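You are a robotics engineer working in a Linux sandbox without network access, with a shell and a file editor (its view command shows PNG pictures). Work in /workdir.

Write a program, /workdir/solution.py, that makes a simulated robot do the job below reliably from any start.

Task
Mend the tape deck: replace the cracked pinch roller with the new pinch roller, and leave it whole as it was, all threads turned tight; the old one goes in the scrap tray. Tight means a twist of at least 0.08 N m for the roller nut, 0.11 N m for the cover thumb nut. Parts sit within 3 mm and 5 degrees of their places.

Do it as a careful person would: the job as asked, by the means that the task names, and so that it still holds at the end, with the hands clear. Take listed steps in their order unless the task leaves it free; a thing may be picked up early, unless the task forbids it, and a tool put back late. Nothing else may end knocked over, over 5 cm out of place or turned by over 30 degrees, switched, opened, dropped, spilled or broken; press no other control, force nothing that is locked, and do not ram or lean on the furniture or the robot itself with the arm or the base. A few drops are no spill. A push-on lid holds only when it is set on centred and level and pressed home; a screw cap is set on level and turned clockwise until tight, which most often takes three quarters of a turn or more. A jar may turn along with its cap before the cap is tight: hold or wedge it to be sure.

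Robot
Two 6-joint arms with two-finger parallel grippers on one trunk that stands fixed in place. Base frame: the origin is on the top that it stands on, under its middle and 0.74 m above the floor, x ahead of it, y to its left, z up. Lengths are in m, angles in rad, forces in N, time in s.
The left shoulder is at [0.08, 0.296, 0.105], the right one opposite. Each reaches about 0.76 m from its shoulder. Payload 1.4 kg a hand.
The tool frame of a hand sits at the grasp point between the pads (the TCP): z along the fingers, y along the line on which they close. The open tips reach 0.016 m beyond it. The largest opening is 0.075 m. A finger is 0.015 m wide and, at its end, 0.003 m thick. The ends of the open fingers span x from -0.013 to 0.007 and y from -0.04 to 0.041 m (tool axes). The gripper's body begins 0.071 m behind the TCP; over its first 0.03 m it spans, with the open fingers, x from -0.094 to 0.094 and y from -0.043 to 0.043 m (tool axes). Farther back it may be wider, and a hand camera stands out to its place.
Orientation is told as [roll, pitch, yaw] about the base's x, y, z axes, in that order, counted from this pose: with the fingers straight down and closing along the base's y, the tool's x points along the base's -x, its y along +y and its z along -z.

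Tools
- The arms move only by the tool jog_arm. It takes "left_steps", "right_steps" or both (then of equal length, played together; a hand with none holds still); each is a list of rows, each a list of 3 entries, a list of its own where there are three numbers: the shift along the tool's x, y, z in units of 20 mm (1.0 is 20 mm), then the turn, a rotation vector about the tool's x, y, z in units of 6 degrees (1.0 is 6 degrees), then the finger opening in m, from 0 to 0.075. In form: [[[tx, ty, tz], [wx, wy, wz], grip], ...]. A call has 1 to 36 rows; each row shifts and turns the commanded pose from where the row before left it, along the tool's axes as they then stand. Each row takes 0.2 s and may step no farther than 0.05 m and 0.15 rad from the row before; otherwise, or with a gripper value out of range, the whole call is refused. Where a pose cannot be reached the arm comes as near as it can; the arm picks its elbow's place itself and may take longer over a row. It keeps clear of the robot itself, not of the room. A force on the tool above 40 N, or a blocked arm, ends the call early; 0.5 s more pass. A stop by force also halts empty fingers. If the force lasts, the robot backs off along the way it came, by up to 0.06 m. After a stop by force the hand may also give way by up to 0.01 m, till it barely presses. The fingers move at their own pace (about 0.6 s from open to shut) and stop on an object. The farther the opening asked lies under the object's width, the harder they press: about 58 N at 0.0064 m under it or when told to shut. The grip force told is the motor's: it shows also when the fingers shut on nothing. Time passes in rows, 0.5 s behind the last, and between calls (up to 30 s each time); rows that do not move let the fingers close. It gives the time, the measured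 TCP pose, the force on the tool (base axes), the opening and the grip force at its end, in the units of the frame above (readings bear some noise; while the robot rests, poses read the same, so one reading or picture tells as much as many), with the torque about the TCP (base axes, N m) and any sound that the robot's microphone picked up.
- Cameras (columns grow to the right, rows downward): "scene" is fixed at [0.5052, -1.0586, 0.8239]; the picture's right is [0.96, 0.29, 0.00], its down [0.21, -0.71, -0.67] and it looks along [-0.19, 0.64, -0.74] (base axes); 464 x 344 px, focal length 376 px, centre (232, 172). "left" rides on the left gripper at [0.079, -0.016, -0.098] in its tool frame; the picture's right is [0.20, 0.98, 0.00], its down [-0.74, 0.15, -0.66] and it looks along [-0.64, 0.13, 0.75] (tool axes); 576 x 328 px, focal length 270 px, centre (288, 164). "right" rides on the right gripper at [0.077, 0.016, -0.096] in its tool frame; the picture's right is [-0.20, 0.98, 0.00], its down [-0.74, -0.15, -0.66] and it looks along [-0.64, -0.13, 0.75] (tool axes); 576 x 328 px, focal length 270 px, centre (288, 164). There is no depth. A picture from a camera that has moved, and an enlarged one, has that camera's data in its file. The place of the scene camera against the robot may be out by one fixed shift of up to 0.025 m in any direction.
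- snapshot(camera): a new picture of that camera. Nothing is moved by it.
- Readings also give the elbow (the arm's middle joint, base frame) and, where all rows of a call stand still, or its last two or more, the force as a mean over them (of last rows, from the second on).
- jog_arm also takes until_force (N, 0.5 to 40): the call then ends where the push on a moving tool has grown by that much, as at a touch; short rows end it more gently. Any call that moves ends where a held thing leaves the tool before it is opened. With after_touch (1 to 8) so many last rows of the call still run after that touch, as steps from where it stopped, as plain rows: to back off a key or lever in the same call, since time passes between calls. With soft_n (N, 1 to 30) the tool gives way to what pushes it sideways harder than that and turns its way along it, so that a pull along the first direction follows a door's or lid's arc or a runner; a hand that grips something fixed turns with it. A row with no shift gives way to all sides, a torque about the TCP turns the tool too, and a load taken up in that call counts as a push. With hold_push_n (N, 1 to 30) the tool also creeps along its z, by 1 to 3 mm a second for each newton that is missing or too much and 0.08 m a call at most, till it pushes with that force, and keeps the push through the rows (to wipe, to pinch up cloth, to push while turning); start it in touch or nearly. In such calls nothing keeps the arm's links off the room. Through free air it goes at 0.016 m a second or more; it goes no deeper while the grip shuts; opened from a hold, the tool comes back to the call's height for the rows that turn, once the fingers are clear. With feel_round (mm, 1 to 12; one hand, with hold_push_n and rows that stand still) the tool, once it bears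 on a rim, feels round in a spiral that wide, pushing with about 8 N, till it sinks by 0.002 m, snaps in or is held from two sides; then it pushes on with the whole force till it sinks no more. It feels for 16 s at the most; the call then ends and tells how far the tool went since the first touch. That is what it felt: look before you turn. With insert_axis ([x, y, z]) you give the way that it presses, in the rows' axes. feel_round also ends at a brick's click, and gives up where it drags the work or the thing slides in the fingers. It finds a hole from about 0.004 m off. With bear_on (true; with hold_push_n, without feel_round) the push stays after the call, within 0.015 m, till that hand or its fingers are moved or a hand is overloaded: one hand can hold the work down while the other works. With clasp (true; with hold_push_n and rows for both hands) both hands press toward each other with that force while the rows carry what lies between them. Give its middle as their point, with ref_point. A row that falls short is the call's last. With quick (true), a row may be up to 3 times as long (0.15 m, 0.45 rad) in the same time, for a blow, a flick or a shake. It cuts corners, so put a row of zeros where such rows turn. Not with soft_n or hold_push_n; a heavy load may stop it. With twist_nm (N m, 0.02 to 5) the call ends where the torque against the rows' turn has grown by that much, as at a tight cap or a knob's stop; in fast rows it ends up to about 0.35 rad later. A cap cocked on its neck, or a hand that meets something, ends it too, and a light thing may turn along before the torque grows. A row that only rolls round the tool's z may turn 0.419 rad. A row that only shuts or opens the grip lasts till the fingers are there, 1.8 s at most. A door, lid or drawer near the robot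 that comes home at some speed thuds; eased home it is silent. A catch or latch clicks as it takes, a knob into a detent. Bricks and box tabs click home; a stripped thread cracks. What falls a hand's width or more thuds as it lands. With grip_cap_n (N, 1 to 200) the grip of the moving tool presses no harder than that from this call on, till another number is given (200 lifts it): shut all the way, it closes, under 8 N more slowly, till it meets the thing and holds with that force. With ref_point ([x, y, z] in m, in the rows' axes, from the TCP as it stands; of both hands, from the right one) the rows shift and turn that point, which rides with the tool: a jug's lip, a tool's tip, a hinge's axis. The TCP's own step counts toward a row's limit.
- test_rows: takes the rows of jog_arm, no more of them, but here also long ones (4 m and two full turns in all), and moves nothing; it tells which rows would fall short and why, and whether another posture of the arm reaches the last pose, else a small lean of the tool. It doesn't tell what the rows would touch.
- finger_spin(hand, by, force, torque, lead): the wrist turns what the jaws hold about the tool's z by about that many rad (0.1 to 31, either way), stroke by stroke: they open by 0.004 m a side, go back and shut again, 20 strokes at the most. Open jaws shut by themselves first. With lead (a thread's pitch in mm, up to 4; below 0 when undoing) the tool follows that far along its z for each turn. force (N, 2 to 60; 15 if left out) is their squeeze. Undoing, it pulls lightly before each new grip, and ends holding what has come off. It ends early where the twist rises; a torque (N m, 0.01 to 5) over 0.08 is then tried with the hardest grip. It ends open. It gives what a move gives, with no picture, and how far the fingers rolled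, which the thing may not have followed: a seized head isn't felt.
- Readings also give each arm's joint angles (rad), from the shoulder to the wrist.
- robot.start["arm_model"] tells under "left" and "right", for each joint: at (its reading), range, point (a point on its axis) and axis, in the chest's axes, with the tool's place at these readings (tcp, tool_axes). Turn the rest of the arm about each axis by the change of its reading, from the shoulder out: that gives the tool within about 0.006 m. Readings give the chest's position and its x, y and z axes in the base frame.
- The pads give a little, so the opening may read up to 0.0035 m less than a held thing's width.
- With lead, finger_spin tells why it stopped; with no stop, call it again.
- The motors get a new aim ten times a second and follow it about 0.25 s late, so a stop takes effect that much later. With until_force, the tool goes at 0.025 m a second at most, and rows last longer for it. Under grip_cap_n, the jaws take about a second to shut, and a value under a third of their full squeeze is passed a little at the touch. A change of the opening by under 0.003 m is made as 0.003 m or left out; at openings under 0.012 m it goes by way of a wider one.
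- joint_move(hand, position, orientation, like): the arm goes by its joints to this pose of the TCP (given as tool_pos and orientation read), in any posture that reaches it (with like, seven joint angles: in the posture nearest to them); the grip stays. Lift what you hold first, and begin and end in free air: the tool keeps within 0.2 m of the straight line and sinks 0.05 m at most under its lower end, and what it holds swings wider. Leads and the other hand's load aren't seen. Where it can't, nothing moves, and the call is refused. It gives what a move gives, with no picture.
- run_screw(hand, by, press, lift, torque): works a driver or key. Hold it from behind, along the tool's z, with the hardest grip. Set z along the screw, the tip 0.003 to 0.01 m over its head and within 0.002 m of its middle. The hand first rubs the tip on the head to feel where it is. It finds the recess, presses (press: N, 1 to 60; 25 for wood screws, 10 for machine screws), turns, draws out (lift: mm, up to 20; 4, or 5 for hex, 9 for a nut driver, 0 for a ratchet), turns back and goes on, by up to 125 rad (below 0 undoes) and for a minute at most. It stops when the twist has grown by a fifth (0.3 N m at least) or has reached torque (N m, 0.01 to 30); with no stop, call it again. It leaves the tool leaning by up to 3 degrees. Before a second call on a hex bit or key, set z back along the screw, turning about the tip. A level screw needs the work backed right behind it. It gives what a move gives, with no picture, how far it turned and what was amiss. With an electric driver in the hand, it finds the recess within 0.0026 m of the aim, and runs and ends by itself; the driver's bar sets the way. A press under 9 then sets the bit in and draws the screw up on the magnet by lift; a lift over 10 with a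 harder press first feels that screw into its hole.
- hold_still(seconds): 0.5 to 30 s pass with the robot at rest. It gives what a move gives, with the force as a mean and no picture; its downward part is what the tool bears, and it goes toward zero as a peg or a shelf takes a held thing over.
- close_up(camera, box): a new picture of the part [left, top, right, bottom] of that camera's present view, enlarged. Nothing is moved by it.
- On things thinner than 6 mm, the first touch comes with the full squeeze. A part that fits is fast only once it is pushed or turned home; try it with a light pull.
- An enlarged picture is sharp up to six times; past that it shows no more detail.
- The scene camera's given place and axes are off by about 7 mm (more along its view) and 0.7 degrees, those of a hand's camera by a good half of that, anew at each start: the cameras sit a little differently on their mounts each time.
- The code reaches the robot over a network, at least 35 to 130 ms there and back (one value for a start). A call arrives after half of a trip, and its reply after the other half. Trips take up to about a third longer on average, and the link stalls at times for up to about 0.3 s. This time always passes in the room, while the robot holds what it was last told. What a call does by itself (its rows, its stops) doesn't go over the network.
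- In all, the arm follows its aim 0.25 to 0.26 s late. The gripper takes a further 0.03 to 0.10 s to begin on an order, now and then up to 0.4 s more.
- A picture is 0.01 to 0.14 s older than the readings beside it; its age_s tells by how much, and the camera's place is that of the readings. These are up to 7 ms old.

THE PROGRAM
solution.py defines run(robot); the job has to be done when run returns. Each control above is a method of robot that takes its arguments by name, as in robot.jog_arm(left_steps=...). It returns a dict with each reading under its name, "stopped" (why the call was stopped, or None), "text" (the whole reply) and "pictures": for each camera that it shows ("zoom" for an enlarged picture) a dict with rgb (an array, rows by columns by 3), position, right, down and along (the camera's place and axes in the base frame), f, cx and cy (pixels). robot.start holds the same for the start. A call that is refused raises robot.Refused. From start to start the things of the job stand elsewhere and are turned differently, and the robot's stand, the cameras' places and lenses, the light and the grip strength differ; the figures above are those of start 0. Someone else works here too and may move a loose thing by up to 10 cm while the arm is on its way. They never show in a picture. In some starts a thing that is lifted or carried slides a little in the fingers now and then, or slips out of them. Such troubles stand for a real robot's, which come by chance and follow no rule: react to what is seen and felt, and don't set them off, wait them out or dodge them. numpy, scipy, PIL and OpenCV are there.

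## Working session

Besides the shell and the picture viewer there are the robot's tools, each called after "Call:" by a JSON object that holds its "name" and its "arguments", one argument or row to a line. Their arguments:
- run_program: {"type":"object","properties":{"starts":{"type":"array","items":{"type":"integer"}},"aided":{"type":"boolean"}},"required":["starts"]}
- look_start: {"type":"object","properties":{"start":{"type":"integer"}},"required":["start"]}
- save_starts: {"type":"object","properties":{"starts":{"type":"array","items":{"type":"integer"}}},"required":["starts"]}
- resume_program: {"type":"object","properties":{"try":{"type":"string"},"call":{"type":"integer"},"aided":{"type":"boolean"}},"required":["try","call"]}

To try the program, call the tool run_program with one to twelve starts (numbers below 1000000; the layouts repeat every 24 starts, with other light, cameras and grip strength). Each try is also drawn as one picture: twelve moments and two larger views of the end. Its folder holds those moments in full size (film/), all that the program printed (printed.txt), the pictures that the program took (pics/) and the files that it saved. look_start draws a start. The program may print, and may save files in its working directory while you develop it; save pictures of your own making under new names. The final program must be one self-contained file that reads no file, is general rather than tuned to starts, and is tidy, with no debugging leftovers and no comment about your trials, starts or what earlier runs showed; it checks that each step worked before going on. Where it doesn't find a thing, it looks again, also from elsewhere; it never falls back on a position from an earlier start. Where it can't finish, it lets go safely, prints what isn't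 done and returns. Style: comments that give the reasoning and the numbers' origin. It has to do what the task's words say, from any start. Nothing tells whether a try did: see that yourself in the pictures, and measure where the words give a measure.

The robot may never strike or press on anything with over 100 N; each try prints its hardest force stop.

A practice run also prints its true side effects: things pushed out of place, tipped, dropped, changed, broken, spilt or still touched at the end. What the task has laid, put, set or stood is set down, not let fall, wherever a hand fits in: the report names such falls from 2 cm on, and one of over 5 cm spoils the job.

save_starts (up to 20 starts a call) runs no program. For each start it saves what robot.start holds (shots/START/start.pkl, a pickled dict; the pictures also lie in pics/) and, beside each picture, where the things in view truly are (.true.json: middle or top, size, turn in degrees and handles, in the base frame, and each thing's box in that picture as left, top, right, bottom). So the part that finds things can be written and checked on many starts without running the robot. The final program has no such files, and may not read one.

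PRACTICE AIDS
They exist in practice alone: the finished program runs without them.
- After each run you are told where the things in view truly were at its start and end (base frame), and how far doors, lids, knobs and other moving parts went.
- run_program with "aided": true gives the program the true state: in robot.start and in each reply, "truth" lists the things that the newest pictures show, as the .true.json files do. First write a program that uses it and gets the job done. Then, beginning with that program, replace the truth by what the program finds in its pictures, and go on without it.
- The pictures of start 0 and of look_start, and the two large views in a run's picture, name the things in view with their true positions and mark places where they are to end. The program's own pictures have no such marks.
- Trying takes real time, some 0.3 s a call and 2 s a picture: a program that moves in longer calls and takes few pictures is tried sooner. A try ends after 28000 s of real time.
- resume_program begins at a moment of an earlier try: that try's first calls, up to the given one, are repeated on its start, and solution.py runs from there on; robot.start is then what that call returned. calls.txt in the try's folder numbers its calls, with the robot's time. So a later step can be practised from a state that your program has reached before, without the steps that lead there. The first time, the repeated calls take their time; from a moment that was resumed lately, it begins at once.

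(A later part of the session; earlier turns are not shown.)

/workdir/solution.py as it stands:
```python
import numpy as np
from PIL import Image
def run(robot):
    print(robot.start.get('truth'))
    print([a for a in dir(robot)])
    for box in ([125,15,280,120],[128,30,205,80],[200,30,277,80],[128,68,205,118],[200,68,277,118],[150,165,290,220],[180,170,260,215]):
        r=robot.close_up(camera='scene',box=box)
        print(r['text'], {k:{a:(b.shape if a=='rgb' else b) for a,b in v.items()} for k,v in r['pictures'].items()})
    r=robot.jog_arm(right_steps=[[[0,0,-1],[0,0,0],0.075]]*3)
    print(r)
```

```bash
cd /workdir; ls -R runs/004_start12; cat runs/004_start12/calls.txt; cut -c1-1200 runs/004_start12/printed.txt | head -30
```

```text
runs/004_start12:
calls.txt
film
film.png
pics
printed.txt
solution.py

runs/004_start12/film:
00_0s.png
01_0s.png
02_0s.png
03_0s.png
04_0s.png
05_0s.png
06_2s.png
07_2s.png
08_2s.png
09_2s.png
10_2s.png
11_2s.png

runs/004_start12/pics:
000_left.json
000_left.png
000_right.json
000_right.png
000_scene.json
000_scene.png
001_zoom.json
001_zoom.png
002_zoom.json
002_zoom.png
003_zoom.json
003_zoom.png
004_zoom.json
004_zoom.png
005_zoom.json
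005_zoom.png
006_zoom.json
006_zoom.png
007_zoom.json
007_zoom.png
1 0.1 s close_up
2 0.2 s close_up
3 0.3 s close_up
4 0.4 s close_up
5 0.5 s close_up
6 0.6 s close_up
7 0.8 s close_up
8 1.8 s jog_arm
[{'name': 'new pinch roller', 'centre': [0.211, -0.079, 0.007], 'size': [0.032, 0.03, 0.013], 'yaw': 97.0, 'tilt': 0, 'foot_top_z': [0.0, 0.013]}, {'name': 'head cover', 'centre': [0.298, -0.38, 0.09], 'size': [0.172, 0.056, 0.041], 'yaw': -45.0, 'tilt': 0, 'foot_top_z': [0.069, 0.11]}, {'name': 'cover thumb nut', 'centre': [0.249, -0.331, 0.116], 'size': [0.023, 0.022, 0.013], 'yaw': -45.0, 'tilt': 0, 'foot_top_z': [0.11, 0.123]}, {'name': 'cover thumb nut', 'centre': [0.348, -0.43, 0.116], 'size': [0.023, 0.022, 0.013], 'yaw': -45.0, 'tilt': 0, 'foot_top_z': [0.11, 0.123]}, {'name': 'deck scrap', 'top': [0.606, -0.496, 0.004], 'size': [0.122, 0.092], 'yaw': -71.0}, {'name': 'tape deck', 'centre': [0.361, -0.318, 0.062], 'size': [0.364, 0.274, 0.123], 'yaw': -45.0, 'tilt': 0, 'foot_top_z': [0.0, 0.123]}, {'name': 'leaflet', 'centre': [0.546, -0.067, 0.133], 'size': [0.42, 0.193, 0.265], 'yaw': -41.0, 'tilt': 0, 'foot_top_z': [0.0, 0.265]}, {'name': 'scrap tray', 'centre': [0.606, -0.496, 0.013], 'size': [0.13, 0.1, 0.025], 'yaw': -71.0, 'tilt': 0, 'foot_top_z': [0.0, 0.025]}]
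['Refused', '__class__', '__delattr__', '__dict__', '__dir__', '__doc__', '__eq__', '__firstlineno__', '__format__', '__ge__', '__getattr__', '__getattribute__', '__getstate__', '__gt__', '__hash__', '__init__', '__init_subclass__', '__le__', '__lt__', '__module__', '__ne__', '__new__', '__reduce__', '__reduce_ex__', '__repr__', '__setattr__', '__sizeof__', '__static_attributes__', '__str__', '__subclasshook__', '__weakref__', '_answer', '_n', 'start']
2.99 times; it has an f, cx and cy of its own {'zoom': {'position': array([ 0.019 , -0.6981,  1.4094]), 'right': array([ 0.7054, -0.7088,  0.    ]), 'down': array([-0.6644, -0.6612, -0.3485]), 'along': array([ 0.247 ,  0.2458, -0.9373]), 'f': 1414.6, 'cx': 320.3, 'cy': 484.8, 'age_s': 0.041, 'rgb': (344, 464, 3)}}
6.03 times; it has an f, cx and cy of its own {'zoom': {'position': array([ 0.019 , -0.6981,  1.4094]), 'right': array([ 0.7054, -0.7088,  0.    ]), 'down': array([-0.6644, -0.6612, -0.3485]), 'along': array([ 0.247 ,  0.2458, -0.9373]), 'f': 2847.7, 'cx': 626.7, 'cy': 877.0, 'age_s': 0.018, 'rgb': (344, 464, 3)}}
6.03 times; it has an f, cx and cy of its own {'zoom': {'position': array([ 0.019 , -0.6981,  1.4094]), 'right': array([ 0.7054, -0.7088,  0.    ]), 'down': array([-0.6644, -0.6612, -0.3485]), 'along': array([ 0.247 ,  0.2458, -0.9373]), 'f': 2847.7, 'cx': 192.8, 'cy': 877.0, 'age_s': 0.028, 'rgb': (344, 464, 3)}}
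6.03 times; it has an f, cx and cy of its own {'zoom': {'position': array([ 0.019 , -0.6981,  1.4094]), 'right': array([ 0.7054, -0.7088,  0.    ]), 'down': array([-0.6644, -0.6612, -0.3485]), 'along': array([ 0.247 ,  0.2458, -0.9373]), 'f': 2847.7, 'cx': 626.7, 'cy': 648.1, 'age_s': 0.039, 'rgb': (344, 464, 3)}}
6.03 times; it has an f, cx and cy of its own {'zoom': {'position': array([ 0.019 , -0.6981,  1.4094]), 'right': array([ 0.7054, -0.7088,  0.    ]), 'down': array([-0.6644, -0.6612, -0.3485]), 'along': array([ 0.247 ,  0.2458, -0.9373]), 'f': 2847.7, 'cx': 192.8, 'cy': 648.1, 'age_s': 0.026, 'rgb': (344, 464, 3)}}
3.31 times; it has an f, cx and cy of its own {'zoom': {'position': array([ 0.019 , -0.6981,  1.4094]), 'right': array([ 0.7054, -0.7088,  0.    ]), 'down': array([-0.6644, -0.6612, -0.3485]), 'along': array([ 0.247 ,  0.2458, -0.9373]), 'f': 1566.2, 'cx': 271.8, 'cy': 104.1, 'age_s': 0.036, 'rgb': (344, 464, 3)}}
5.80 times; it has an f, cx and cy of its own {'zoom': {'position': array([ 0.019 , -0.6981,  1.4094]), 'right': array([ 0.7054, -0.7088,  0.    ]), 'down': array([-0.6644, -0.6612, -0.3485]), 'along': array([ 0.247 ,  0.2458, -0.9373]), 'f': 2740.9, 'cx': 301.6, 'cy': 53.1, 'age_s': 0.023, 'rgb': (344, 464, 3)}}
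{'stopped': None, 'text': "time: 1.8\nleft_tool_pos: [0.2992, 0.2429, 0.1459]\nleft_orientation: [-0.009, 0.005, -0.003]\nleft_ft_force: [0.3, -0.2, 1.1]\nleft_moment: [0.01, -0.03, -0.03]\nleft_width: 0.0749\nleft_grip_force: 0.2\nleft_joint angles: [0.194, 0.068, 0.0, 1.672, 1.405, 1.56, 0.19]\nleft_elbow: [0.097, 0.293, 0.3679]\nright_tool_pos: [0.3989, -0.2946, 0.146]\nright_orientation: [0.01, 0.012, -0.005]\nright_ft_force: [-2.7, 1.1, -0.7]\nright_moment: [0.02, -0.03, 0.02]\nright_width: 0.0749\nright_grip_force: 0.1\nright_joint angles: [0.009, 0.461, 0.0, 1.175, 1.518, 1.56, 0.014]\nright_elbow: [0.1969, -0.299, 0.3408]\nright hand out of reach, approached as far as the arm can: row 2 (row 2: joint 4 at its end (1 is at the shoulder); short by 0.019 m and 0.0 rad)\nright joints allow a turn about the tool's z of: [2.094, -2.094]\nchest position: [-0.0001, -0.0001, 0.1049]\nchest axes: [[1.0, 0.0, 0.0], [0.0, 1.0, 0.0], [0.0, 0.0, 1.0]]", 'time': 1.8, 'left_tool_pos': [0.2992, 0.2429, 0.1459], 'left_orientation': [-0.009, 0.005, -0.003], 'left_ft_force': [0.3, -0.2, 1.1], 'left_moment': [0.01, -0.03, -0.03], 'left_width': 0.0749, 'left_grip_force': 0.2, 'left_joint angles'
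```

```bash
cd /workdir; cat > tmp/tile.py <<'E'
import sys,cv2,numpy as np
# usage: tile.py out cols scale files...
out,cols,sc=sys.argv[1],int(sys.argv[2]),float(sys.argv[3])
ims=[cv2.imread(f) for f in sys.argv[4:]]
H=max(i.shape[0] for i in ims);W=max(i.shape[1] for i in ims)
L=[]
for f,i in zip(sys.argv[4:],ims):
    c=np.zeros((H,W,3),np.uint8);c[:i.shape[0],:i.shape[1]]=i
    c=cv2.resize(c,None,fx=sc,fy=sc,interpolation=cv2.INTER_CUBIC if sc>1 else cv2.INTER_AREA)
    cv2.putText(c,f.split('/')[-1][:-4],(3,14),0,0.5,(0,255,255),1);L.append(c)
while len(L)%cols:L.append(L[0]*0)
cv2.imwrite(out,np.vstack([np.hstack(L[i:i+cols]) for i in range(0,len(L),cols)]))
E
python3 tmp/tile.py tmp/a.png 2 1.7 runs/004_start12/pics/00[2-7]_zoom.png
```

```text
(no output)
```

View /workdir/tmp/a.png

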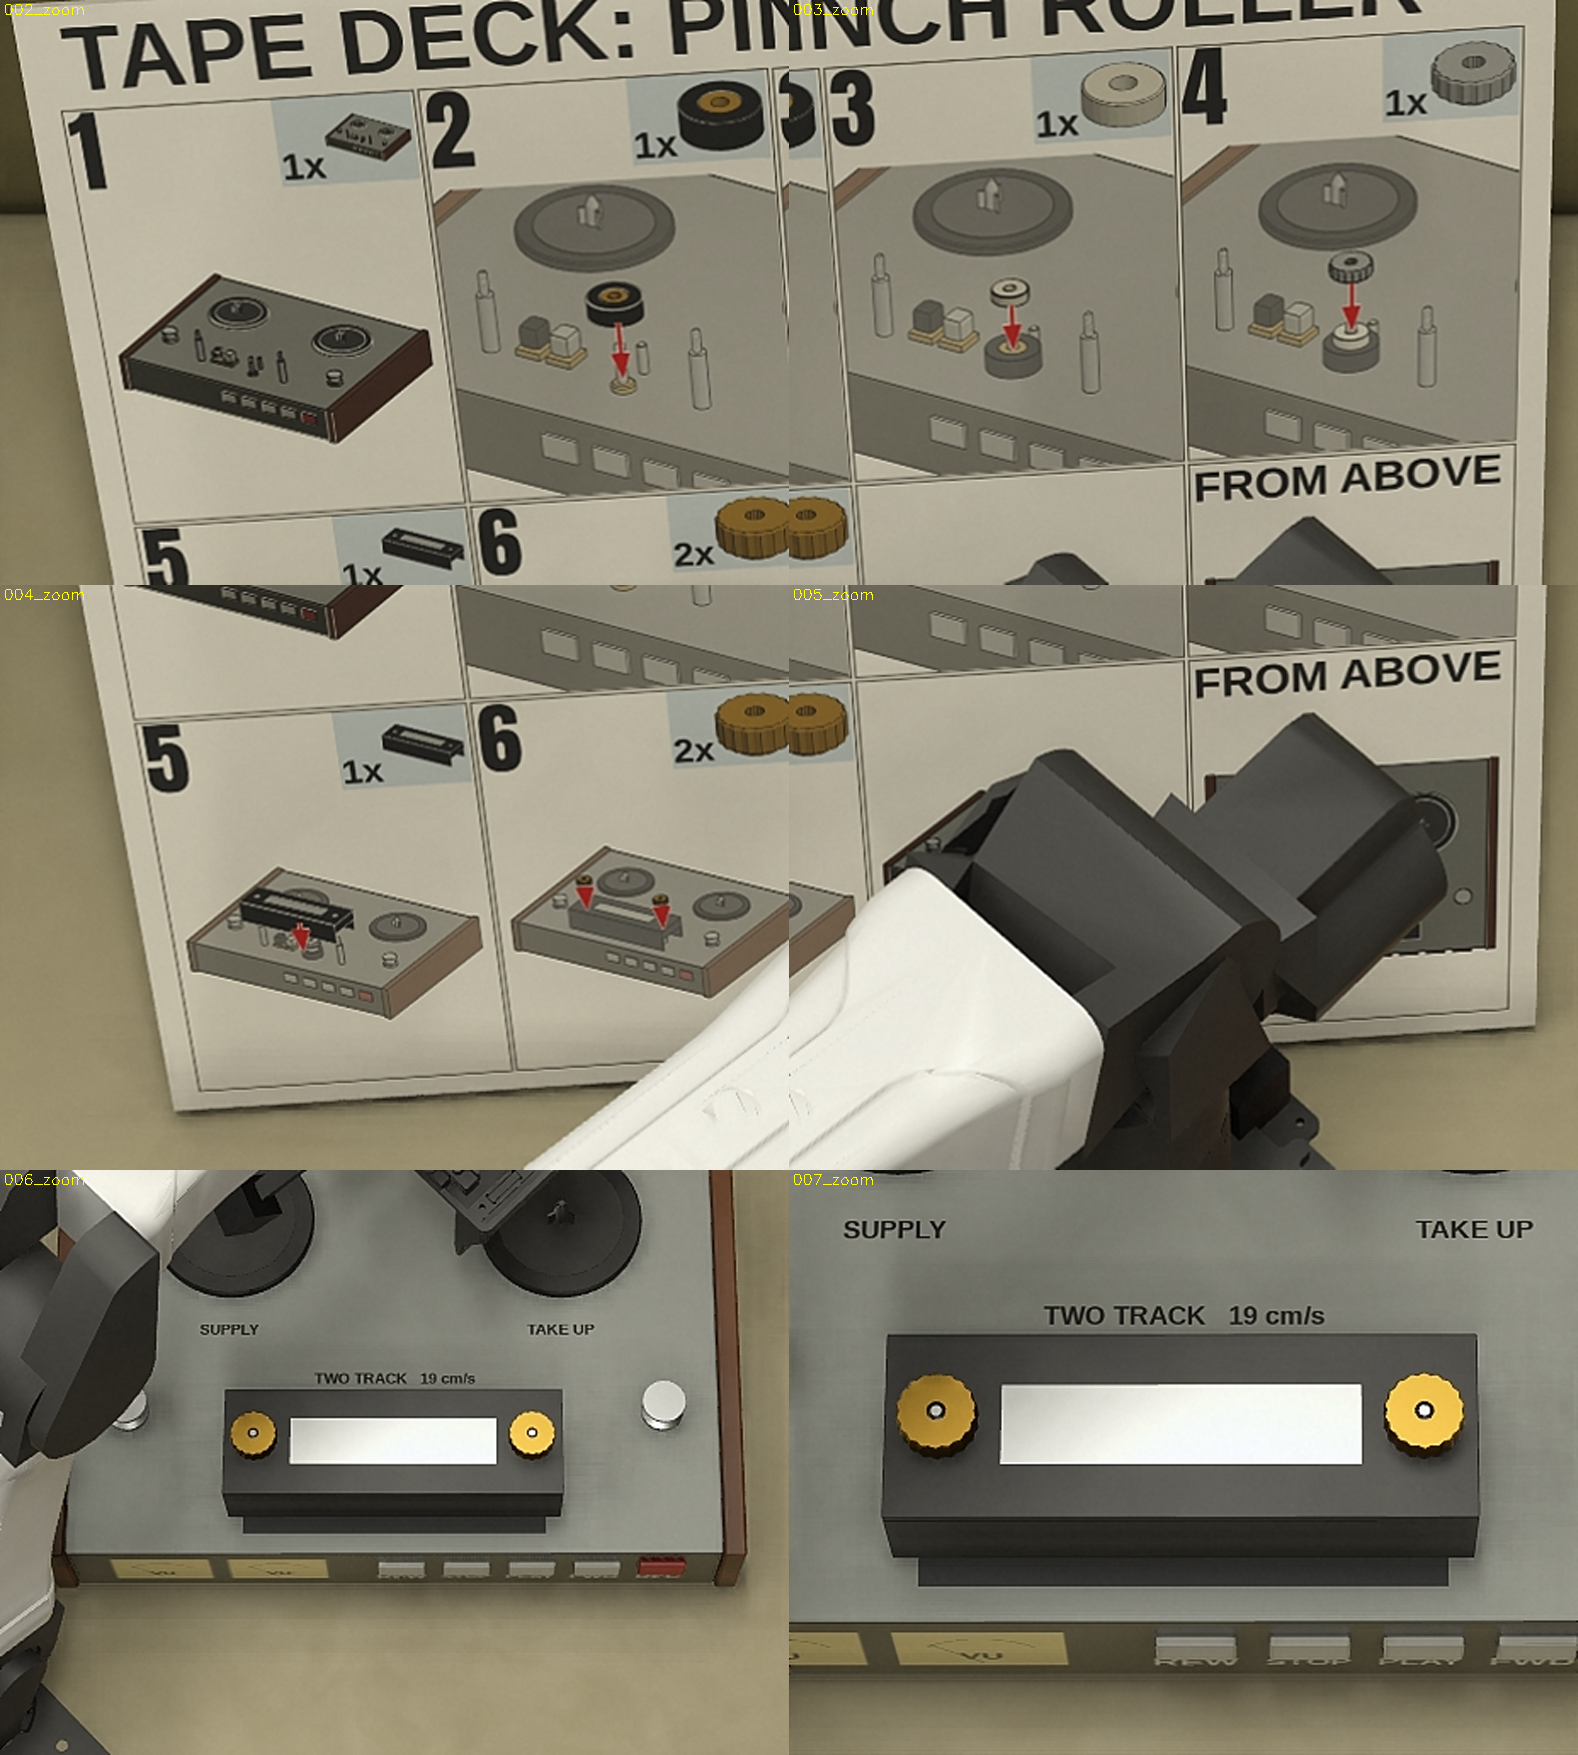

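```bash
cd /workdir; cat > tmp/kin.py <<'E'
import pickle,numpy as np
from scipy.spatial.transform import Rotation as Rot
np.set_printoptions(precision=4,suppress=True,linewidth=160)
class Arm:
    def __init__(s,m,chest):
        s.at=np.array(m['at']);s.rng=np.array(m['range']);s.p=np.array(m['point'])+chest;s.a=np.array(m['axis'])
        s.tcp=np.array(m['tcp'])+chest;s.R=np.array(m['tool_axes']).T
    def fk(s,q):
        R=np.eye(3);t=np.zeros(3);P=[];A=[]
        for i in range(7):
            P.append(R@s.p[i]+t);A.append(R@s.a[i])
            r=Rot.from_rotvec(s.a[i]*(q[i]-s.at[i])).as_matrix()
            t=R@(s.p[i]-r@s.p[i])+t;R=R@r
        p=R@s.tcp+t
        J=np.array([np.r_[np.cross(a,p-o),a] for o,a in zip(P,A)]).T
        return p,R@s.R,J,np.array(P)
    def ik(s,p,R,q):
        q=np.array(q,float)
        for _ in range(60):
            pp,RR,J,_=s.fk(q)
            e=np.r_[p-pp,Rot.from_matrix(R@RR.T).as_rotvec()]
            if np.abs(e).max()<1e-6:break
            d=np.linalg.solve(J.T@J+1e-6*np.eye(7),J.T@e)
            q+=d*min(1,0.3/np.abs(d).max())
        return q,np.abs(e).max()
D=np.diag([-1.,1,-1])
def down(yaw): return Rot.from_euler('z',yaw).as_matrix()@D
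if __name__=='__main__':
    d=pickle.load(open('shots/0/start.pkl','rb'))
    A=Arm(d['arm_model']['right'],np.array(d['chest position']))
    print(A.fk(A.at)[3]); 
    q0=np.array([0,0,0,np.pi/2,np.pi/2,np.pi/2,0]);print(A.fk(q0)[3],A.fk(q0)[:2])
    for name,xy in [('nutA',(.249,-.331)),('nutB',(.348,-.43)),('cover',(.298,-.38)),('roller',(.32,-.41)),('new',(.184,0.003)),('new',(.024,-.121)),('new',(.139,-.214)),('tray',(.6,-.6)),('tray',(.43,-.65))]:
        base=np.arctan2(xy[1]+.3,xy[0]-.06)
        print(name,'bearing',np.degrees(base))
        for dy in (-115,-90,-45,0,45,90,115):
            zs=[]
            for z in np.arange(0,0.3,0.002):
                q,e=A.ik(np.array([*xy,z]),down(base+np.radians(dy)),[base,0.2,0,1.6,1.3,1.57,-np.radians(dy)])
                if e<1e-4 and np.all(q>=A.rng[:,0]-1e-3) and np.all(q<=A.rng[:,1]+1e-3): zs.append(z)
            print('   ',dy,(min(zs),max(zs)) if zs else None,q[6].round(2))
E
python3 tmp/kin.py
```

```text
[[ 0.0601 -0.2999  0.0642]
 [ 0.0705 -0.317   0.1051]
 [ 0.0705 -0.317   0.1051]
 [ 0.0751 -0.3247  0.369 ]
 [ 0.2057 -0.5404  0.3644]
 [ 0.2262 -0.5743  0.2904]
 [ 0.2061 -0.5404  0.2551]]
[[ 0.0601 -0.2999  0.0642]
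 [ 0.0801 -0.2999  0.1051]
 [ 0.0801 -0.2999  0.1051]
 [ 0.0801 -0.2999  0.3692]
 [ 0.3251 -0.2999  0.4292]
 [ 0.3645 -0.2999  0.3551]
 [ 0.3251 -0.2999  0.3199]] (array([ 0.2812, -0.2999,  0.1888]), array([[-1.    , -0.    ,  0.    ],
       [-0.0001,  1.    , -0.    ],
       [-0.    , -0.    , -1.    ]]))
nutA bearing -9.314779754289772
    -115 (np.float64(0.0), np.float64(0.164)) 1.78
    -90 (np.float64(0.0), np.float64(0.17)) 1.34
    -45 (np.float64(0.0), np.float64(0.176)) 0.65
    0 (np.float64(0.0), np.float64(0.178)) -0.0
    45 (np.float64(0.0), np.float64(0.176)) -0.65
    90 (np.float64(0.0), np.float64(0.17)) -1.35
    115 (np.float64(0.0), np.float64(0.164)) -1.78
nutB bearing -24.29388760258507
    -115 (np.float64(0.0), np.float64(0.178)) 1.87
    -90 (np.float64(0.0), np.float64(0.17400000000000002)) 1.43
    -45 (np.float64(0.0), np.float64(0.166)) 0.7
    0 (np.float64(0.0), np.float64(0.162)) -0.0
    45 (np.float64(0.0), np.float64(0.166)) -0.7
    90 (np.float64(0.0), np.float64(0.17400000000000002)) -1.43
    115 (np.float64(0.0), np.float64(0.178)) -1.87
cover bearing -18.57927038044468
    -115 (np.float64(0.0), np.float64(0.178)) 1.84
    -90 (np.float64(0.0), np.float64(0.18)) 1.4
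    -45 (np.float64(0.0), np.float64(0.178)) 0.68
    0 (np.float64(0.0), np.float64(0.178)) -0.0
    45 (np.float64(0.0), np.float64(0.178)) -0.68
    90 (np.float64(0.0), np.float64(0.18)) -1.4
    115 (np.float64(0.0), np.float64(0.178)) -1.84
roller bearing -22.93210043758978
    -115 (np.float64(0.0), np.float64(0.18)) 1.86
    -90 (np.float64(0.0), np.float64(0.178)) 1.42
    -45 (np.float64(0.0), np.float64(0.176)) 0.69
    0 (np.float64(0.0), np.float64(0.17200000000000001)) -0.0
    45 (np.float64(0.0), np.float64(0.176)) -0.69
    90 (np.float64(0.0), np.float64(0.178)) -1.42
    115 (np.float64(0.0), np.float64(0.18)) -1.86
new bearing 67.74361373944689
    -115 (np.float64(0.0), np.float64(0.176)) 1.88
    -90 (np.float64(0.0), np.float64(0.17200000000000001)) 1.44
    -45 (np.float64(0.0), np.float64(0.162)) 0.7
    0 (np.float64(0.0), np.float64(0.158)) 0.0
    45 (np.float64(0.0), np.float64(0.162)) -0.7
    90 (np.float64(0.0), np.float64(0.17200000000000001)) -1.44
    115 (np.float64(0.0), np.float64(0.176)) -1.88
new bearing 101.371474641022
    -115 (np.float64(0.0), np.float64(0.16)) 1.77
    -90 (np.float64(0.0), np.float64(0.168)) 1.34
    -45 (np.float64(0.0), np.float64(0.17400000000000002)) 0.64
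    0 (np.float64(0.0), np.float64(0.176)) 0.0
    45 (np.float64(0.0), np.float64(0.17400000000000002)) -0.64
    90 (np.float64(0.0), np.float64(0.168)) -1.33
    115 (np.float64(0.0), np.float64(0.16)) -1.77
new bearing 47.42927332349996
    -115 (np.float64(0.0), np.float64(0.124)) 1.62
    -90 (np.float64(0.0), np.float64(0.138)) 1.21
    -45 (np.float64(0.0), np.float64(0.152)) 0.58
    0 (np.float64(0.0), np.float64(0.158)) 0.0
    45 (np.float64(0.0), np.float64(0.152)) -0.58
    90 (np.float64(0.0), np.float64(0.138)) -1.21
    115 (np.float64(0.0), np.float64(0.124)) -1.62
tray bearing -29.054604099077146
    -115 None 1.94
    -90 None 1.5
    -45 None 0.74
    0 None -0.0
    45 None -0.74
    90 None -1.5
    115 None -1.94
tray bearing -43.40885972880542
    -115 (np.float64(0.0), np.float64(0.052000000000000005)) 1.93
    -90 (np.float64(0.0), np.float64(0.016)) 1.49
    -45 None 0.73
    0 None -0.0
    45 None -0.73
    90 (np.float64(0.0), np.float64(0.016)) -1.49
    115 (np.float64(0.0), np.float64(0.052000000000000005)) -1.93
```

```bash
cd /workdir; mkdir -p dev; cat > dev/xlib.py <<'E'
import numpy as np, pickle, cv2
from scipy.spatial.transform import Rotation as Rot
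np.set_printoptions(precision=4,suppress=True,linewidth=200)
D=np.diag([-1.,1,-1])
def rpy2R(o): return Rot.from_euler('xyz',o).as_matrix()@D
def down(yaw,pitch=0,roll=0): return rpy2R([roll,pitch,yaw])
def rv(R): return Rot.from_matrix(R).as_rotvec()
def ex(v): return Rot.from_rotvec(v).as_matrix()
class X:
    def __init__(s,robot,cmd=None):
        s.r=robot;s.log=[];s.last=robot.start
        s.p=np.array(robot.start['right_tool_pos']);s.R=rpy2R(robot.start['right_orientation']);s.g=robot.start['right_width']
        s.g=min(s.g,0.075)
        s.log.append(('start',{},robot.start,s.p.copy(),s.R.copy()))
    def call(s,name,**k):
        r=getattr(s.r,name)(**k)
        if 'right_tool_pos' in r: s.last=r
        s.log.append((name,k,r,s.p.copy(),s.R.copy()))
        return r
    def show(s,tag,r):
        p=np.array(r['right_tool_pos']);R=rpy2R(r['right_orientation'])
        extra={k:v for k,v in r.items() if not k.startswith(('left_','right_','chest','text','pictures','truth','time','right joints allow')) and v is not None}
        print(len(s.log)-1,tag,'t',r['time'],'p',p,'d',((p-s.p)*1e3).round(1),'dr',np.degrees(rv(R@s.R.T)).round(1),'F',r['right_ft_force'],'M',r['right_moment'],'w',r['right_width'],r['right_grip_force'],extra)
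    def go(s,p=None,R=None,g=None,step=0.02,rstep=0.1,still=0,tag='',**k):
        p=s.p if p is None else np.array(p,float);R=s.R if R is None else R;g=s.g if g is None else g
        w=rv(s.R.T@R);n=int(max(1,np.ceil(np.linalg.norm(p-s.p)/step),np.ceil(np.linalg.norm(w)/rstep)))
        rows=[];Rc=s.R
        for i in range(n):
            rows.append([(Rc.T@(p-s.p)/n/0.02).tolist(),(np.degrees(w/n)/6).tolist(),g]);Rc=Rc@ex(w/n)
        rows+=[[[0,0,0],[0,0,0],g]]*still
        s.p,s.R,s.g=p,R,g
        for i in range(0,len(rows),36): r=s.call('jog_arm',right_steps=rows[i:i+36],**k)
        s.show('go '+tag,r);return r
    def snap(s,cam='right'): return s.call('snapshot',camera=cam)
    def zoom(s,box,cam='right'): return s.call('close_up',camera=cam,box=[int(b) for b in box])
    def save(s): pickle.dump(s.log,open('log.pkl','wb'))
E
cat > dev/e1.py <<'E'
def run(robot):
    x=X(robot)
    try:
        x.go(x.p+[0,0,0.04]);
        x.go([0.22,-0.42,0.165],down(np.radians(-20)))
        for p,yaw in [((.298,-.38,.16),-45),((.249,-.331,.16),-45),((.348,-.43,.16),-45),((.348,-.43,.16),0),((.298,-.38,.16),0),((.249,-.331,.16),0),((.298,-.38,.16),45),((.348,-.43,.16),45),((.298,-.38,.16),-90)]:
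            x.go(p,down(np.radians(yaw)),still=2)
            r=x.snap()
        print(r['text'],r.keys())
        x.go((.298,-.38,.16),down(np.radians(-45)),still=2)
        for g in (0.05,0.03,0.02,0.0):
            x.go(g=g,still=3);x.snap()
        x.go(g=0.075,still=3)
        for d in ([0.001,0,0],)*6+([-0.001,0,0],)*8+([0,0.001,0],)*6+([0,-0.001,0],)*8+([0,0,-0.001],)*6+([0,0,0.001],)*10:
            x.go(x.p+d,tag=str(d))
    finally: x.save()
E
cat dev/xlib.py dev/e1.py > solution.py
```

```text
(no output)
```

Call:
{"name": "run_program", "arguments": {
  "starts": [0],
  "aided": true
}}

```text
start 0: the program ran to its end; ended at 70 s after 74 calls; force stops 0; side effects: none; picture: runs/005_start0/film.png
truly, at the start (base frame, m): new pinch roller middle [0.117, -0.137, 0.007], turned -136.0 degrees; head cover middle [0.298, -0.38, 0.089], turned -45.0 degrees; cover thumb nut middle [0.249, -0.331, 0.116], turned -45.0 degrees; cover thumb nut middle [0.348, -0.43, 0.116], turned -77.0 degrees; deck scrap top [0.442, -0.64, 0.004], turned -82.0 degrees; tape deck middle [0.361, -0.318, 0.062], turned -45.0 degrees; scrap tray middle [0.442, -0.64, 0.013], turned -82.0 degrees; leaflet middle [0.55, -0.099, 0.133], turned -43.0 degrees
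truly, at the end (base frame, m): new pinch roller middle [0.117, -0.137, 0.007], turned -136.0 degrees; head cover middle [0.298, -0.38, 0.089], turned -45.0 degrees; cover thumb nut middle [0.249, -0.331, 0.116], turned -45.0 degrees; cover thumb nut middle [0.348, -0.43, 0.116], turned -77.0 degrees; deck scrap top [0.442, -0.64, 0.004], turned -82.0 degrees; tape deck middle [0.361, -0.318, 0.062], turned -45.0 degrees; scrap tray middle [0.442, -0.64, 0.013], turned -82.0 degrees; leaflet middle [0.55, -0.099, 0.133], turned -43.0 degrees
, 0] t 58.0 p [ 0.2968 -0.3803  0.1589] d [ 0.8  1.7 -1.1] dr [0.5 0.5 0.1] F [0.8, 0.4, -0.9] M [0.05, -0.01, -0.03] w 0.0748 0.0 {}
59 go [0, 0, -0.001] t 58.7 p [ 0.2969 -0.3804  0.1588] d [ 0.9  1.6 -0.2] dr [0.5 0.5 0.1] F [0.4, 0.4, 0.0] M [0.05, -0.01, -0.02] w 0.0748 0.0 {}
60 go [0, 0, -0.001] t 59.5 p [ 0.297  -0.3804  0.1588] d [1.  1.6 0.8] dr [0.5 0.5 0.1] F [1.2, -0.4, 0.2] M [0.03, 0.04, -0.01] w 0.0748 0.0 {}
61 go [0, 0, -0.001] t 60.4 p [ 0.2975 -0.3807  0.1586] d [1.5 1.3 1.6] dr [0.4 0.3 0.1] F [0.5, -0.2, 0.8] M [0.04, -0.01, 0.01] w 0.0748 0.2 {}
62 go [0, 0, -0.001] t 61.2 p [ 0.2981 -0.381   0.1579] d [2.1 1.  1.9] dr [0.4 0.2 0.1] F [1.5, 0.1, 0.1] M [0.03, 0.0, -0.08] w 0.0748 0.1 {}
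63 go [0, 0, -0.001] t 62.0 p [ 0.2977 -0.3809  0.1567] d [1.7 1.1 1.7] dr [0.4 0.3 0.1] F [0.7, 0.5, 1.4] M [0.02, -0.01, -0.02] w 0.0748 0.3 {}
64 go [0, 0, -0.001] t 62.7 p [ 0.298  -0.3811  0.1549] d [2.  0.9 0.9] dr [0.4 0.3 0.1] F [2.6, -1.4, 0.6] M [0.03, 0.01, -0.01] w 0.0748 0.1 {}
65 go [0, 0, 0.001] t 63.5 p [ 0.2981 -0.3811  0.1547] d [ 2.1  0.9 -0.3] dr [0.4 0.2 0.1] F [0.9, 0.1, 0.8] M [0.01, -0.02, 0.01] w 0.0748 0.1 {}
66 go [0, 0, 0.001] t 64.2 p [ 0.298  -0.381   0.1548] d [ 2.   1.  -1.2] dr [0.4 0.3 0.1] F [1.0, 0.3, 1.0] M [-0.01, -0.01, 0.0] w 0.0748 0.1 {}
67 go [0, 0, 0.001] t 65.0 p [ 0.298  -0.381   0.1548] d [ 2.   1.  -2.2] dr [0.4 0.3 0.1] F [0.8, 0.1, 0.3] M [0.02, -0.01, 0.0] w 0.0748 0.1 {}
68 go [0, 0, 0.001] t 65.7 p [ 0.2978 -0.381   0.1548] d [ 1.8  1.  -3.2] dr [0.4 0.3 0.1] F [0.6, 0.4, -0.3] M [0.04, 0.01, 0.0] w 0.0748 0.1 {}
69 go [0, 0, 0.001] t 66.5 p [ 0.2976 -0.3809  0.155 ] d [ 1.6  1.1 -4. ] dr [0.5 0.3 0.1] F [0.7, -0.6, -1.3] M [0.01, -0.02, 0.01] w 0.0748 0.0 {}
70 go [0, 0, 0.001] t 67.2 p [ 0.2969 -0.3807  0.155 ] d [ 0.9  1.3 -5. ] dr [0.5 0.5 0.1] F [-0.2, -0.1, -1.6] M [-0.03, -0.03, -0.01] w 0.0748 0.0 {}
71 go [0, 0, 0.001] t 68.0 p [ 0.2962 -0.3806  0.1557] d [ 0.2  1.4 -5.3] dr [0.5 0.7 0.1] F [-0.6, 1.0, -1.5] M [0.01, -0.01, -0.03] w 0.0748 0.0 {}
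72 go [0, 0, 0.001] t 68.8 p [ 0.2958 -0.3805  0.1561] d [-0.2  1.5 -5.9] dr [0.6 0.8 0.1] F [-1.2, 0.4, -0.9] M [-0.02, 0.03, -0.01] w 0.0748 0.1 {}
73 go [0, 0, 0.001] t 69.5 p [ 0.2959 -0.3806  0.1568] d [-0.1  1.4 -6.2] dr [0.5 0.7 0.1] F [-0.2, 1.1, -1.0] M [0.02, -0.01, -0.03] w 0.0748 0.0 {}
74 go [0, 0, 0.001] t 70.3 p [ 0.2957 -0.3802  0.1579] d [-0.3  1.8 -6.1] dr [0.6 0.8 0.1] F [-0.2, -0.2, -1.6] M [-0.04, -0.03, -0.03] w 0.0748 0.1 {}
```

```bash
cd /workdir; cat runs/005_start0/printed.txt | cut -c1-170 | head -75; ls runs/005_start0 runs/005_start0/pics; python3 tmp/tile.py tmp/a.png 3 1.1 $(ls runs/005_start0/pics/*right.png | tail -13 | head -12)
```

```text
1 go  t 1.2 p [ 0.1646 -0.5415  0.1616] d [ 1.1 -2.  -1.9] dr [-0.7 -0.5 -0. ] F [-1.0, 1.2, -1.5] M [-0.05, -0.08, 0.0] w 0.0751 0.0 {}
2 go  t 3.1 p [ 0.2243 -0.4249  0.1629] d [ 4.3 -4.9 -2.1] dr [ 0.5 -0.5  2.3] F [0.9, -0.5, 0.8] M [0.01, 0.02, 0.01] w 0.0751 0.0 {}
3 go  t 5.1 p [ 0.2927 -0.3785  0.1598] d [-5.3  1.5 -0.2] dr [0.8 0.2 0.5] F [-1.6, 0.4, -1.2] M [0.01, -0.01, 0.03] w 0.0751 0.1 {}
5 go  t 6.9 p [ 0.253  -0.3322  0.1624] d [ 4.  -1.2  2.4] dr [ 0.4 -0.6  0.3] F [2.1, -1.0, 1.3] M [0.04, -0.03, 0.02] w 0.0751 0.2 {}
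7 go  t 9.5 p [ 0.3473 -0.4261  0.1614] d [-0.7  3.9  1.4] dr [-0.  -0.7 -0.2] F [-2.3, 0.6, -1.9] M [0.0, -0.03, -0.06] w 0.0751 0.0 {}
9 go  t 12.1 p [ 0.3486 -0.431   0.1615] d [ 0.6 -1.   1.5] dr [ 0.2 -0.7 -1.3] F [0.3, -0.3, 1.2] M [-0.01, -0.03, -0.02] w 0.0751 0.1 {}
11 go  t 13.9 p [ 0.2981 -0.3828  0.1591] d [ 0.1 -2.8 -0.9] dr [0.7 0.8 0.2] F [1.3, -1.4, 0.8] M [0.0, 0.0, 0.02] w 0.0751 0.1 {}
13 go  t 15.7 p [ 0.2513 -0.3327  0.1594] d [ 2.3 -1.7 -0.6] dr [0.6 0.4 0.2] F [2.1, -0.9, 0.7] M [0.05, 0.01, -0.01] w 0.0751 0.1 {}
15 go  t 18.4 p [ 0.2926 -0.3762  0.1583] d [-5.4  3.8 -1.7] dr [ 0.5  0.7 -0.4] F [-1.3, 0.7, -1.3] M [-0.01, 0.01, -0.06] w 0.0751 0.0 {}
17 go  t 20.2 p [ 0.3472 -0.4265  0.1606] d [-0.8  3.5  0.6] dr [ 0.2 -0.6 -0.2] F [-2.2, -0.1, -2.5] M [0.02, -0.03, -0.01] w 0.0751 0.0 {}
19 go  t 26.0 p [ 0.3008 -0.3792  0.1601] d [2.8 0.8 0.1] dr [0.6 0.4 1.3] F [0.9, -0.7, 0.4] M [0.0, -0.01, 0.01] w 0.0751 0.1 {}
taken dict_keys(['stopped', 'text', 'taken', 'truth', 'pictures'])
21 go  t 28.6 p [ 0.2945 -0.3801  0.1595] d [-3.5 -0.1 -0.5] dr [ 0.6  0.4 -1. ] F [-0.9, 0.1, -1.0] M [0.02, 0.01, -0.05] w 0.0751 0.1 {}
22 go  t 30.2 p [ 0.2955 -0.3804  0.1598] d [-2.5 -0.4 -0.2] dr [ 0.5  0.3 -0.9] F [-3.0, -0.1, -2.2] M [-0.02, -0.03, -0.05] w 0.05 0.1 {}
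24 go  t 31.8 p [ 0.2958 -0.3803  0.1599] d [-2.2 -0.3 -0.1] dr [ 0.4  0.3 -0.8] F [-1.5, 0.5, -0.7] M [0.06, -0.04, -0.05] w 0.03 0.1 {}
26 go  t 33.4 p [ 0.2958 -0.3804  0.16  ] d [-2.2 -0.4  0. ] dr [ 0.4  0.3 -0.7] F [-1.4, 0.9, -0.5] M [0.05, 0.01, 0.0] w 0.02 0.0 {}
28 go  t 35.0 p [ 0.2959 -0.3804  0.16  ] d [-2.1 -0.4  0. ] dr [ 0.5  0.2 -0.7] F [-1.2, 0.5, -0.9] M [0.03, -0.05, 0.01] w 0.0 44.7 {}
30 go  t 36.8 p [ 0.296  -0.3804  0.1601] d [-2.  -0.4  0.1] dr [ 0.5  0.2 -0.6] F [-0.4, 0.1, -0.3] M [0.02, 0.02, -0.02] w 0.0748 0.0 {}
31 go [0.001, 0, 0] t 37.5 p [ 0.296  -0.3804  0.1599] d [-3.  -0.4 -0.1] dr [ 0.5  0.2 -0.5] F [-1.2, -0.1, -0.5] M [0.01, -0.01, -0.01] w 0.0748 0.0 {}
32 go [0.001, 0, 0] t 38.3 p [ 0.2963 -0.3798  0.1602] d [-3.7  0.2  0.2] dr [ 0.4  0.2 -0.4] F [-1.1, -0.2, -1.6] M [-0.01, 0.0, -0.01] w 0.0748 0.0 {}
33 go [0.001, 0, 0] t 39.1 p [ 0.2973 -0.3801  0.1608] d [-3.7 -0.1  0.8] dr [ 0.4  0.  -0.4] F [-1.3, -0.1, -0.8] M [0.02, -0.05, -0.01] w 0.0748 0.1 {}
34 go [0.001, 0, 0] t 39.8 p [ 0.2984 -0.38    0.1605] d [-3.6  0.   0.5] dr [ 0.4  0.  -0.3] F [-1.7, 1.2, -0.5] M [-0.01, -0.01, 0.03] w 0.0748 0.1 {}
35 go [0.001, 0, 0] t 40.6 p [ 0.2989 -0.3802  0.16  ] d [-4.1 -0.2  0. ] dr [ 0.4  0.1 -0.2] F [-2.0, 1.2, -0.8] M [-0.01, -0.03, -0.03] w 0.0748 0.0 {}
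36 go [0.001, 0, 0] t 41.3 p [ 0.2994 -0.3803  0.1598] d [-4.6 -0.3 -0.2] dr [ 0.4  0.1 -0.2] F [-1.3, 0.4, -1.5] M [0.03, -0.04, -0.01] w 0.0748 0.1 {}
37 go [-0.001, 0, 0] t 42.1 p [ 0.2994 -0.3802  0.1603] d [-3.6 -0.2  0.3] dr [ 0.4  0.1 -0.2] F [-2.1, 1.1, -1.1] M [0.0, 0.01, -0.04] w 0.0748 0.0 {}
38 go [-0.001, 0, 0] t 42.8 p [ 0.2994 -0.3801  0.1604] d [-2.6 -0.1  0.4] dr [ 0.4  0.1 -0.2] F [-0.9, 0.9, -1.0] M [0.01, -0.02, -0.01] w 0.0748 0.0 {}
39 go [-0.001, 0, 0] t 43.6 p [ 0.2995 -0.3802  0.1604] d [-1.5 -0.2  0.4] dr [ 0.4  0.  -0.2] F [-0.8, -0.1, 0.3] M [0.06, -0.01, 0.0] w 0.0748 0.1 {}
40 go [-0.001, 0, 0] t 44.4 p [ 0.2995 -0.3801  0.1604] d [-0.5 -0.1  0.4] dr [ 0.4  0.  -0.2] F [0.0, 0.0, 0.4] M [0.0, 0.0, -0.04] w 0.0748 0.0 {}
41 go [-0.001, 0, 0] t 45.1 p [ 0.2995 -0.3801  0.1605] d [ 0.5 -0.1  0.5] dr [ 0.4  0.  -0.2] F [1.8, -0.1, 0.6] M [0.0, 0.02, -0.02] w 0.0748 0.0 {}
42 go [-0.001, 0, 0] t 45.9 p [ 0.2995 -0.3802  0.1605] d [ 1.5 -0.2  0.5] dr [ 0.4  0.  -0.2] F [0.5, -0.2, 0.5] M [0.0, 0.02, -0.01] w 0.0748 0.1 {}
43 go [-0.001, 0, 0] t 46.6 p [ 0.299  -0.3804  0.1602] d [ 2.  -0.4  0.2] dr [ 0.4  0.2 -0.3] F [1.5, -0.5, 0.9] M [0.02, 0.0, -0.03] w 0.0748 0.0 {}
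44 go [-0.001, 0, 0] t 47.4 p [ 0.2982 -0.3805  0.1592] d [ 2.2 -0.5 -0.8] dr [ 0.5  0.4 -0.3] F [2.3, 0.0, 1.7] M [0.06, 0.0, -0.04] w 0.0748 0.1 {}
45 go [0, 0.001, 0] t 48.1 p [ 0.2978 -0.3798  0.159 ] d [ 1.8 -0.8 -1. ] dr [ 0.5  0.4 -0.1] F [1.3, -0.4, 1.2] M [0.02, 0.02, -0.03] w 0.0748 0.0 {}
46 go [0, 0.001, 0] t 48.9 p [ 0.2978 -0.3796  0.159 ] d [ 1.8 -1.6 -1. ] dr [ 0.6  0.4 -0.1] F [2.0, -0.3, 0.6] M [0.01, 0.01, -0.03] w 0.0748 0.0 {}
47 go [0, 0.001, 0] t 49.7 p [ 0.2976 -0.3793  0.1589] d [ 1.6 -2.3 -1.1] dr [ 0.5  0.5 -0.1] F [0.8, -0.4, 1.2] M [0.06, -0.01, 0.01] w 0.0748 0.0 {}
48 go [0, 0.001, 0] t 50.4 p [ 0.2977 -0.3785  0.1588] d [ 1.7 -2.5 -1.2] dr [0.5 0.5 0.1] F [2.2, -0.9, 0.7] M [0.02, 0.0, 0.03] w 0.0748 0.1 {}
49 go [0, 0.001, 0] t 51.2 p [ 0.2977 -0.3783  0.1587] d [ 1.7 -3.3 -1.3] dr [0.6 0.6 0.1] F [-0.5, -2.0, 0.2] M [0.01, 0.0, 0.03] w 0.0748 0.0 {}
50 go [0, 0.001, 0] t 51.9 p [ 0.2981 -0.3773  0.1591] d [ 2.1 -3.3 -0.9] dr [0.5 0.5 0.3] F [0.7, -1.0, 0.6] M [0.0, 0.02, 0.06] w 0.0748 0.0 {}
51 go [0, -0.001, 0] t 52.7 p [ 0.2983 -0.3771  0.1591] d [ 2.3 -2.1 -0.9] dr [0.5 0.5 0.3] F [1.6, -1.7, 0.5] M [0.02, 0.01, -0.01] w 0.0748 0.0 {}
52 go [0, -0.001, 0] t 53.4 p [ 0.2982 -0.3773  0.1591] d [ 2.2 -1.3 -0.9] dr [0.5 0.5 0.3] F [1.6, -0.6, 0.4] M [-0.02, -0.01, 0.01] w 0.0748 0.0 {}
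53 go [0, -0.001, 0] t 54.2 p [ 0.2977 -0.3785  0.1589] d [ 1.7 -1.5 -1.1] dr [0.5 0.5 0.2] F [2.0, -0.6, 0.6] M [0.04, 0.01, 0.0] w 0.0748 0.0 {}
54 go [0, -0.001, 0] t 55.0 p [ 0.2977 -0.3785  0.1588] d [ 1.7 -0.5 -1.2] dr [0.5 0.5 0.1] F [2.2, 0.0, 1.7] M [0.05, -0.04, 0.0] w 0.0748 0.0 {}
55 go [0, -0.001, 0] t 55.7 p [ 0.2975 -0.3788  0.1588] d [ 1.5  0.2 -1.2] dr [0.5 0.5 0.1] F [0.5, -0.1, 0.4] M [0.03, 0.0, -0.04] w 0.0748 0.0 {}
56 go [0, -0.001, 0] t 56.5 p [ 0.2975 -0.3789  0.1588] d [ 1.5  1.1 -1.2] dr [0.5 0.5 0.1] F [1.2, 0.0, -0.4] M [0.0, -0.02, -0.03] w 0.0748 0.1 {}
57 go [0, -0.001, 0] t 57.2 p [ 0.2974 -0.3789  0.1587] d [ 1.4  2.1 -1.3] dr [0.5 0.5 0.1] F [0.6, 0.1, -0.4] M [0.03, 0.0, -0.02] w 0.0748 0.0 {}
58 go [0, -0.001, 0] t 58.0 p [ 0.2968 -0.3803  0.1589] d [ 0.8  1.7 -1.1] dr [0.5 0.5 0.1] F [0.8, 0.4, -0.9] M [0.05, -0.01, -0.03] w 0.0748 0.0 {}
59 go [0, 0, -0.001] t 58.7 p [ 0.2969 -0.3804  0.1588] d [ 0.9  1.6 -0.2] dr [0.5 0.5 0.1] F [0.4, 0.4, 0.0] M [0.05, -0.01, -0.02] w 0.0748 0.0 {}
60 go [0, 0, -0.001] t 59.5 p [ 0.297  -0.3804  0.1588] d [1.  1.6 0.8] dr [0.5 0.5 0.1] F [1.2, -0.4, 0.2] M [0.03, 0.04, -0.01] w 0.0748 0.0 {}
61 go [0, 0, -0.001] t 60.4 p [ 0.2975 -0.3807  0.1586] d [1.5 1.3 1.6] dr [0.4 0.3 0.1] F [0.5, -0.2, 0.8] M [0.04, -0.01, 0.01] w 0.0748 0.2 {}
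62 go [0, 0, -0.001] t 61.2 p [ 0.2981 -0.381   0.1579] d [2.1 1.  1.9] dr [0.4 0.2 0.1] F [1.5, 0.1, 0.1] M [0.03, 0.0, -0.08] w 0.0748 0.1 {}
63 go [0, 0, -0.001] t 62.0 p [ 0.2977 -0.3809  0.1567] d [1.7 1.1 1.7] dr [0.4 0.3 0.1] F [0.7, 0.5, 1.4] M [0.02, -0.01, -0.02] w 0.0748 0.3 {}
64 go [0, 0, -0.001] t 62.7 p [ 0.298  -0.3811  0.1549] d [2.  0.9 0.9] dr [0.4 0.3 0.1] F [2.6, -1.4, 0.6] M [0.03, 0.01, -0.01] w 0.0748 0.1 {}
65 go [0, 0, 0.001] t 63.5 p [ 0.2981 -0.3811  0.1547] d [ 2.1  0.9 -0.3] dr [0.4 0.2 0.1] F [0.9, 0.1, 0.8] M [0.01, -0.02, 0.01] w 0.0748 0.1 {}
66 go [0, 0, 0.001] t 64.2 p [ 0.298  -0.381   0.1548] d [ 2.   1.  -1.2] dr [0.4 0.3 0.1] F [1.0, 0.3, 1.0] M [-0.01, -0.01, 0.0] w 0.0748 0.1 {}
67 go [0, 0, 0.001] t 65.0 p [ 0.298  -0.381   0.1548] d [ 2.   1.  -2.2] dr [0.4 0.3 0.1] F [0.8, 0.1, 0.3] M [0.02, -0.01, 0.0] w 0.0748 0.1 {}
68 go [0, 0, 0.001] t 65.7 p [ 0.2978 -0.381   0.1548] d [ 1.8  1.  -3.2] dr [0.4 0.3 0.1] F [0.6, 0.4, -0.3] M [0.04, 0.01, 0.0] w 0.0748 0.1 {}
69 go [0, 0, 0.001] t 66.5 p [ 0.2976 -0.3809  0.155 ] d [ 1.6  1.1 -4. ] dr [0.5 0.3 0.1] F [0.7, -0.6, -1.3] M [0.01, -0.02, 0.01] w 0.0748 0.0 {}
70 go [0, 0, 0.001] t 67.2 p [ 0.2969 -0.3807  0.155 ] d [ 0.9  1.3 -5. ] dr [0.5 0.5 0.1] F [-0.2, -0.1, -1.6] M [-0.03, -0.03, -0.01] w 0.0748 0.0 {}
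71 go [0, 0, 0.001] t 68.0 p [ 0.2962 -0.3806  0.1557] d [ 0.2  1.4 -5.3] dr [0.5 0.7 0.1] F [-0.6, 1.0, -1.5] M [0.01, -0.01, -0.03] w 0.0748 0.0 {}
72 go [0, 0, 0.001] t 68.8 p [ 0.2958 -0.3805  0.1561] d [-0.2  1.5 -5.9] dr [0.6 0.8 0.1] F [-1.2, 0.4, -0.9] M [-0.02, 0.03, -0.01] w 0.0748 0.1 {}
73 go [0, 0, 0.001] t 69.5 p [ 0.2959 -0.3806  0.1568] d [-0.1  1.4 -6.2] dr [0.5 0.7 0.1] F [-0.2, 1.1, -1.0] M [0.02, -0.01, -0.03] w 0.0748 0.0 {}
74 go [0, 0, 0.001] t 70.3 p [ 0.2957 -0.3802  0.1579] d [-0.3  1.8 -6.1] dr [0.6 0.8 0.1] F [-0.2, -0.2, -1.6] M [-0.04, -0.03, -0.03] w 0.0748 0.1 {}
runs/005_start0:
calls.txt
film
film.png
log.pkl
pics
printed.txt
solution.py

runs/005_start0/pics:
000_left.json
000_left.png
000_right.json
000_right.png
000_scene.json
000_scene.png
005_right.json
005_right.png
007_right.json
007_right.png
009_right.json
009_right.png
012_right.json
012_right.png
014_right.json
014_right.png
016_right.json
016_right.png
019_right.json
019_right.png
021_right.json
021_right.png
024_right.json
024_right.png
027_right.json
027_right.png
030_right.json
030_right.png
032_right.json
032_right.png
034_right.json
034_right.png
```

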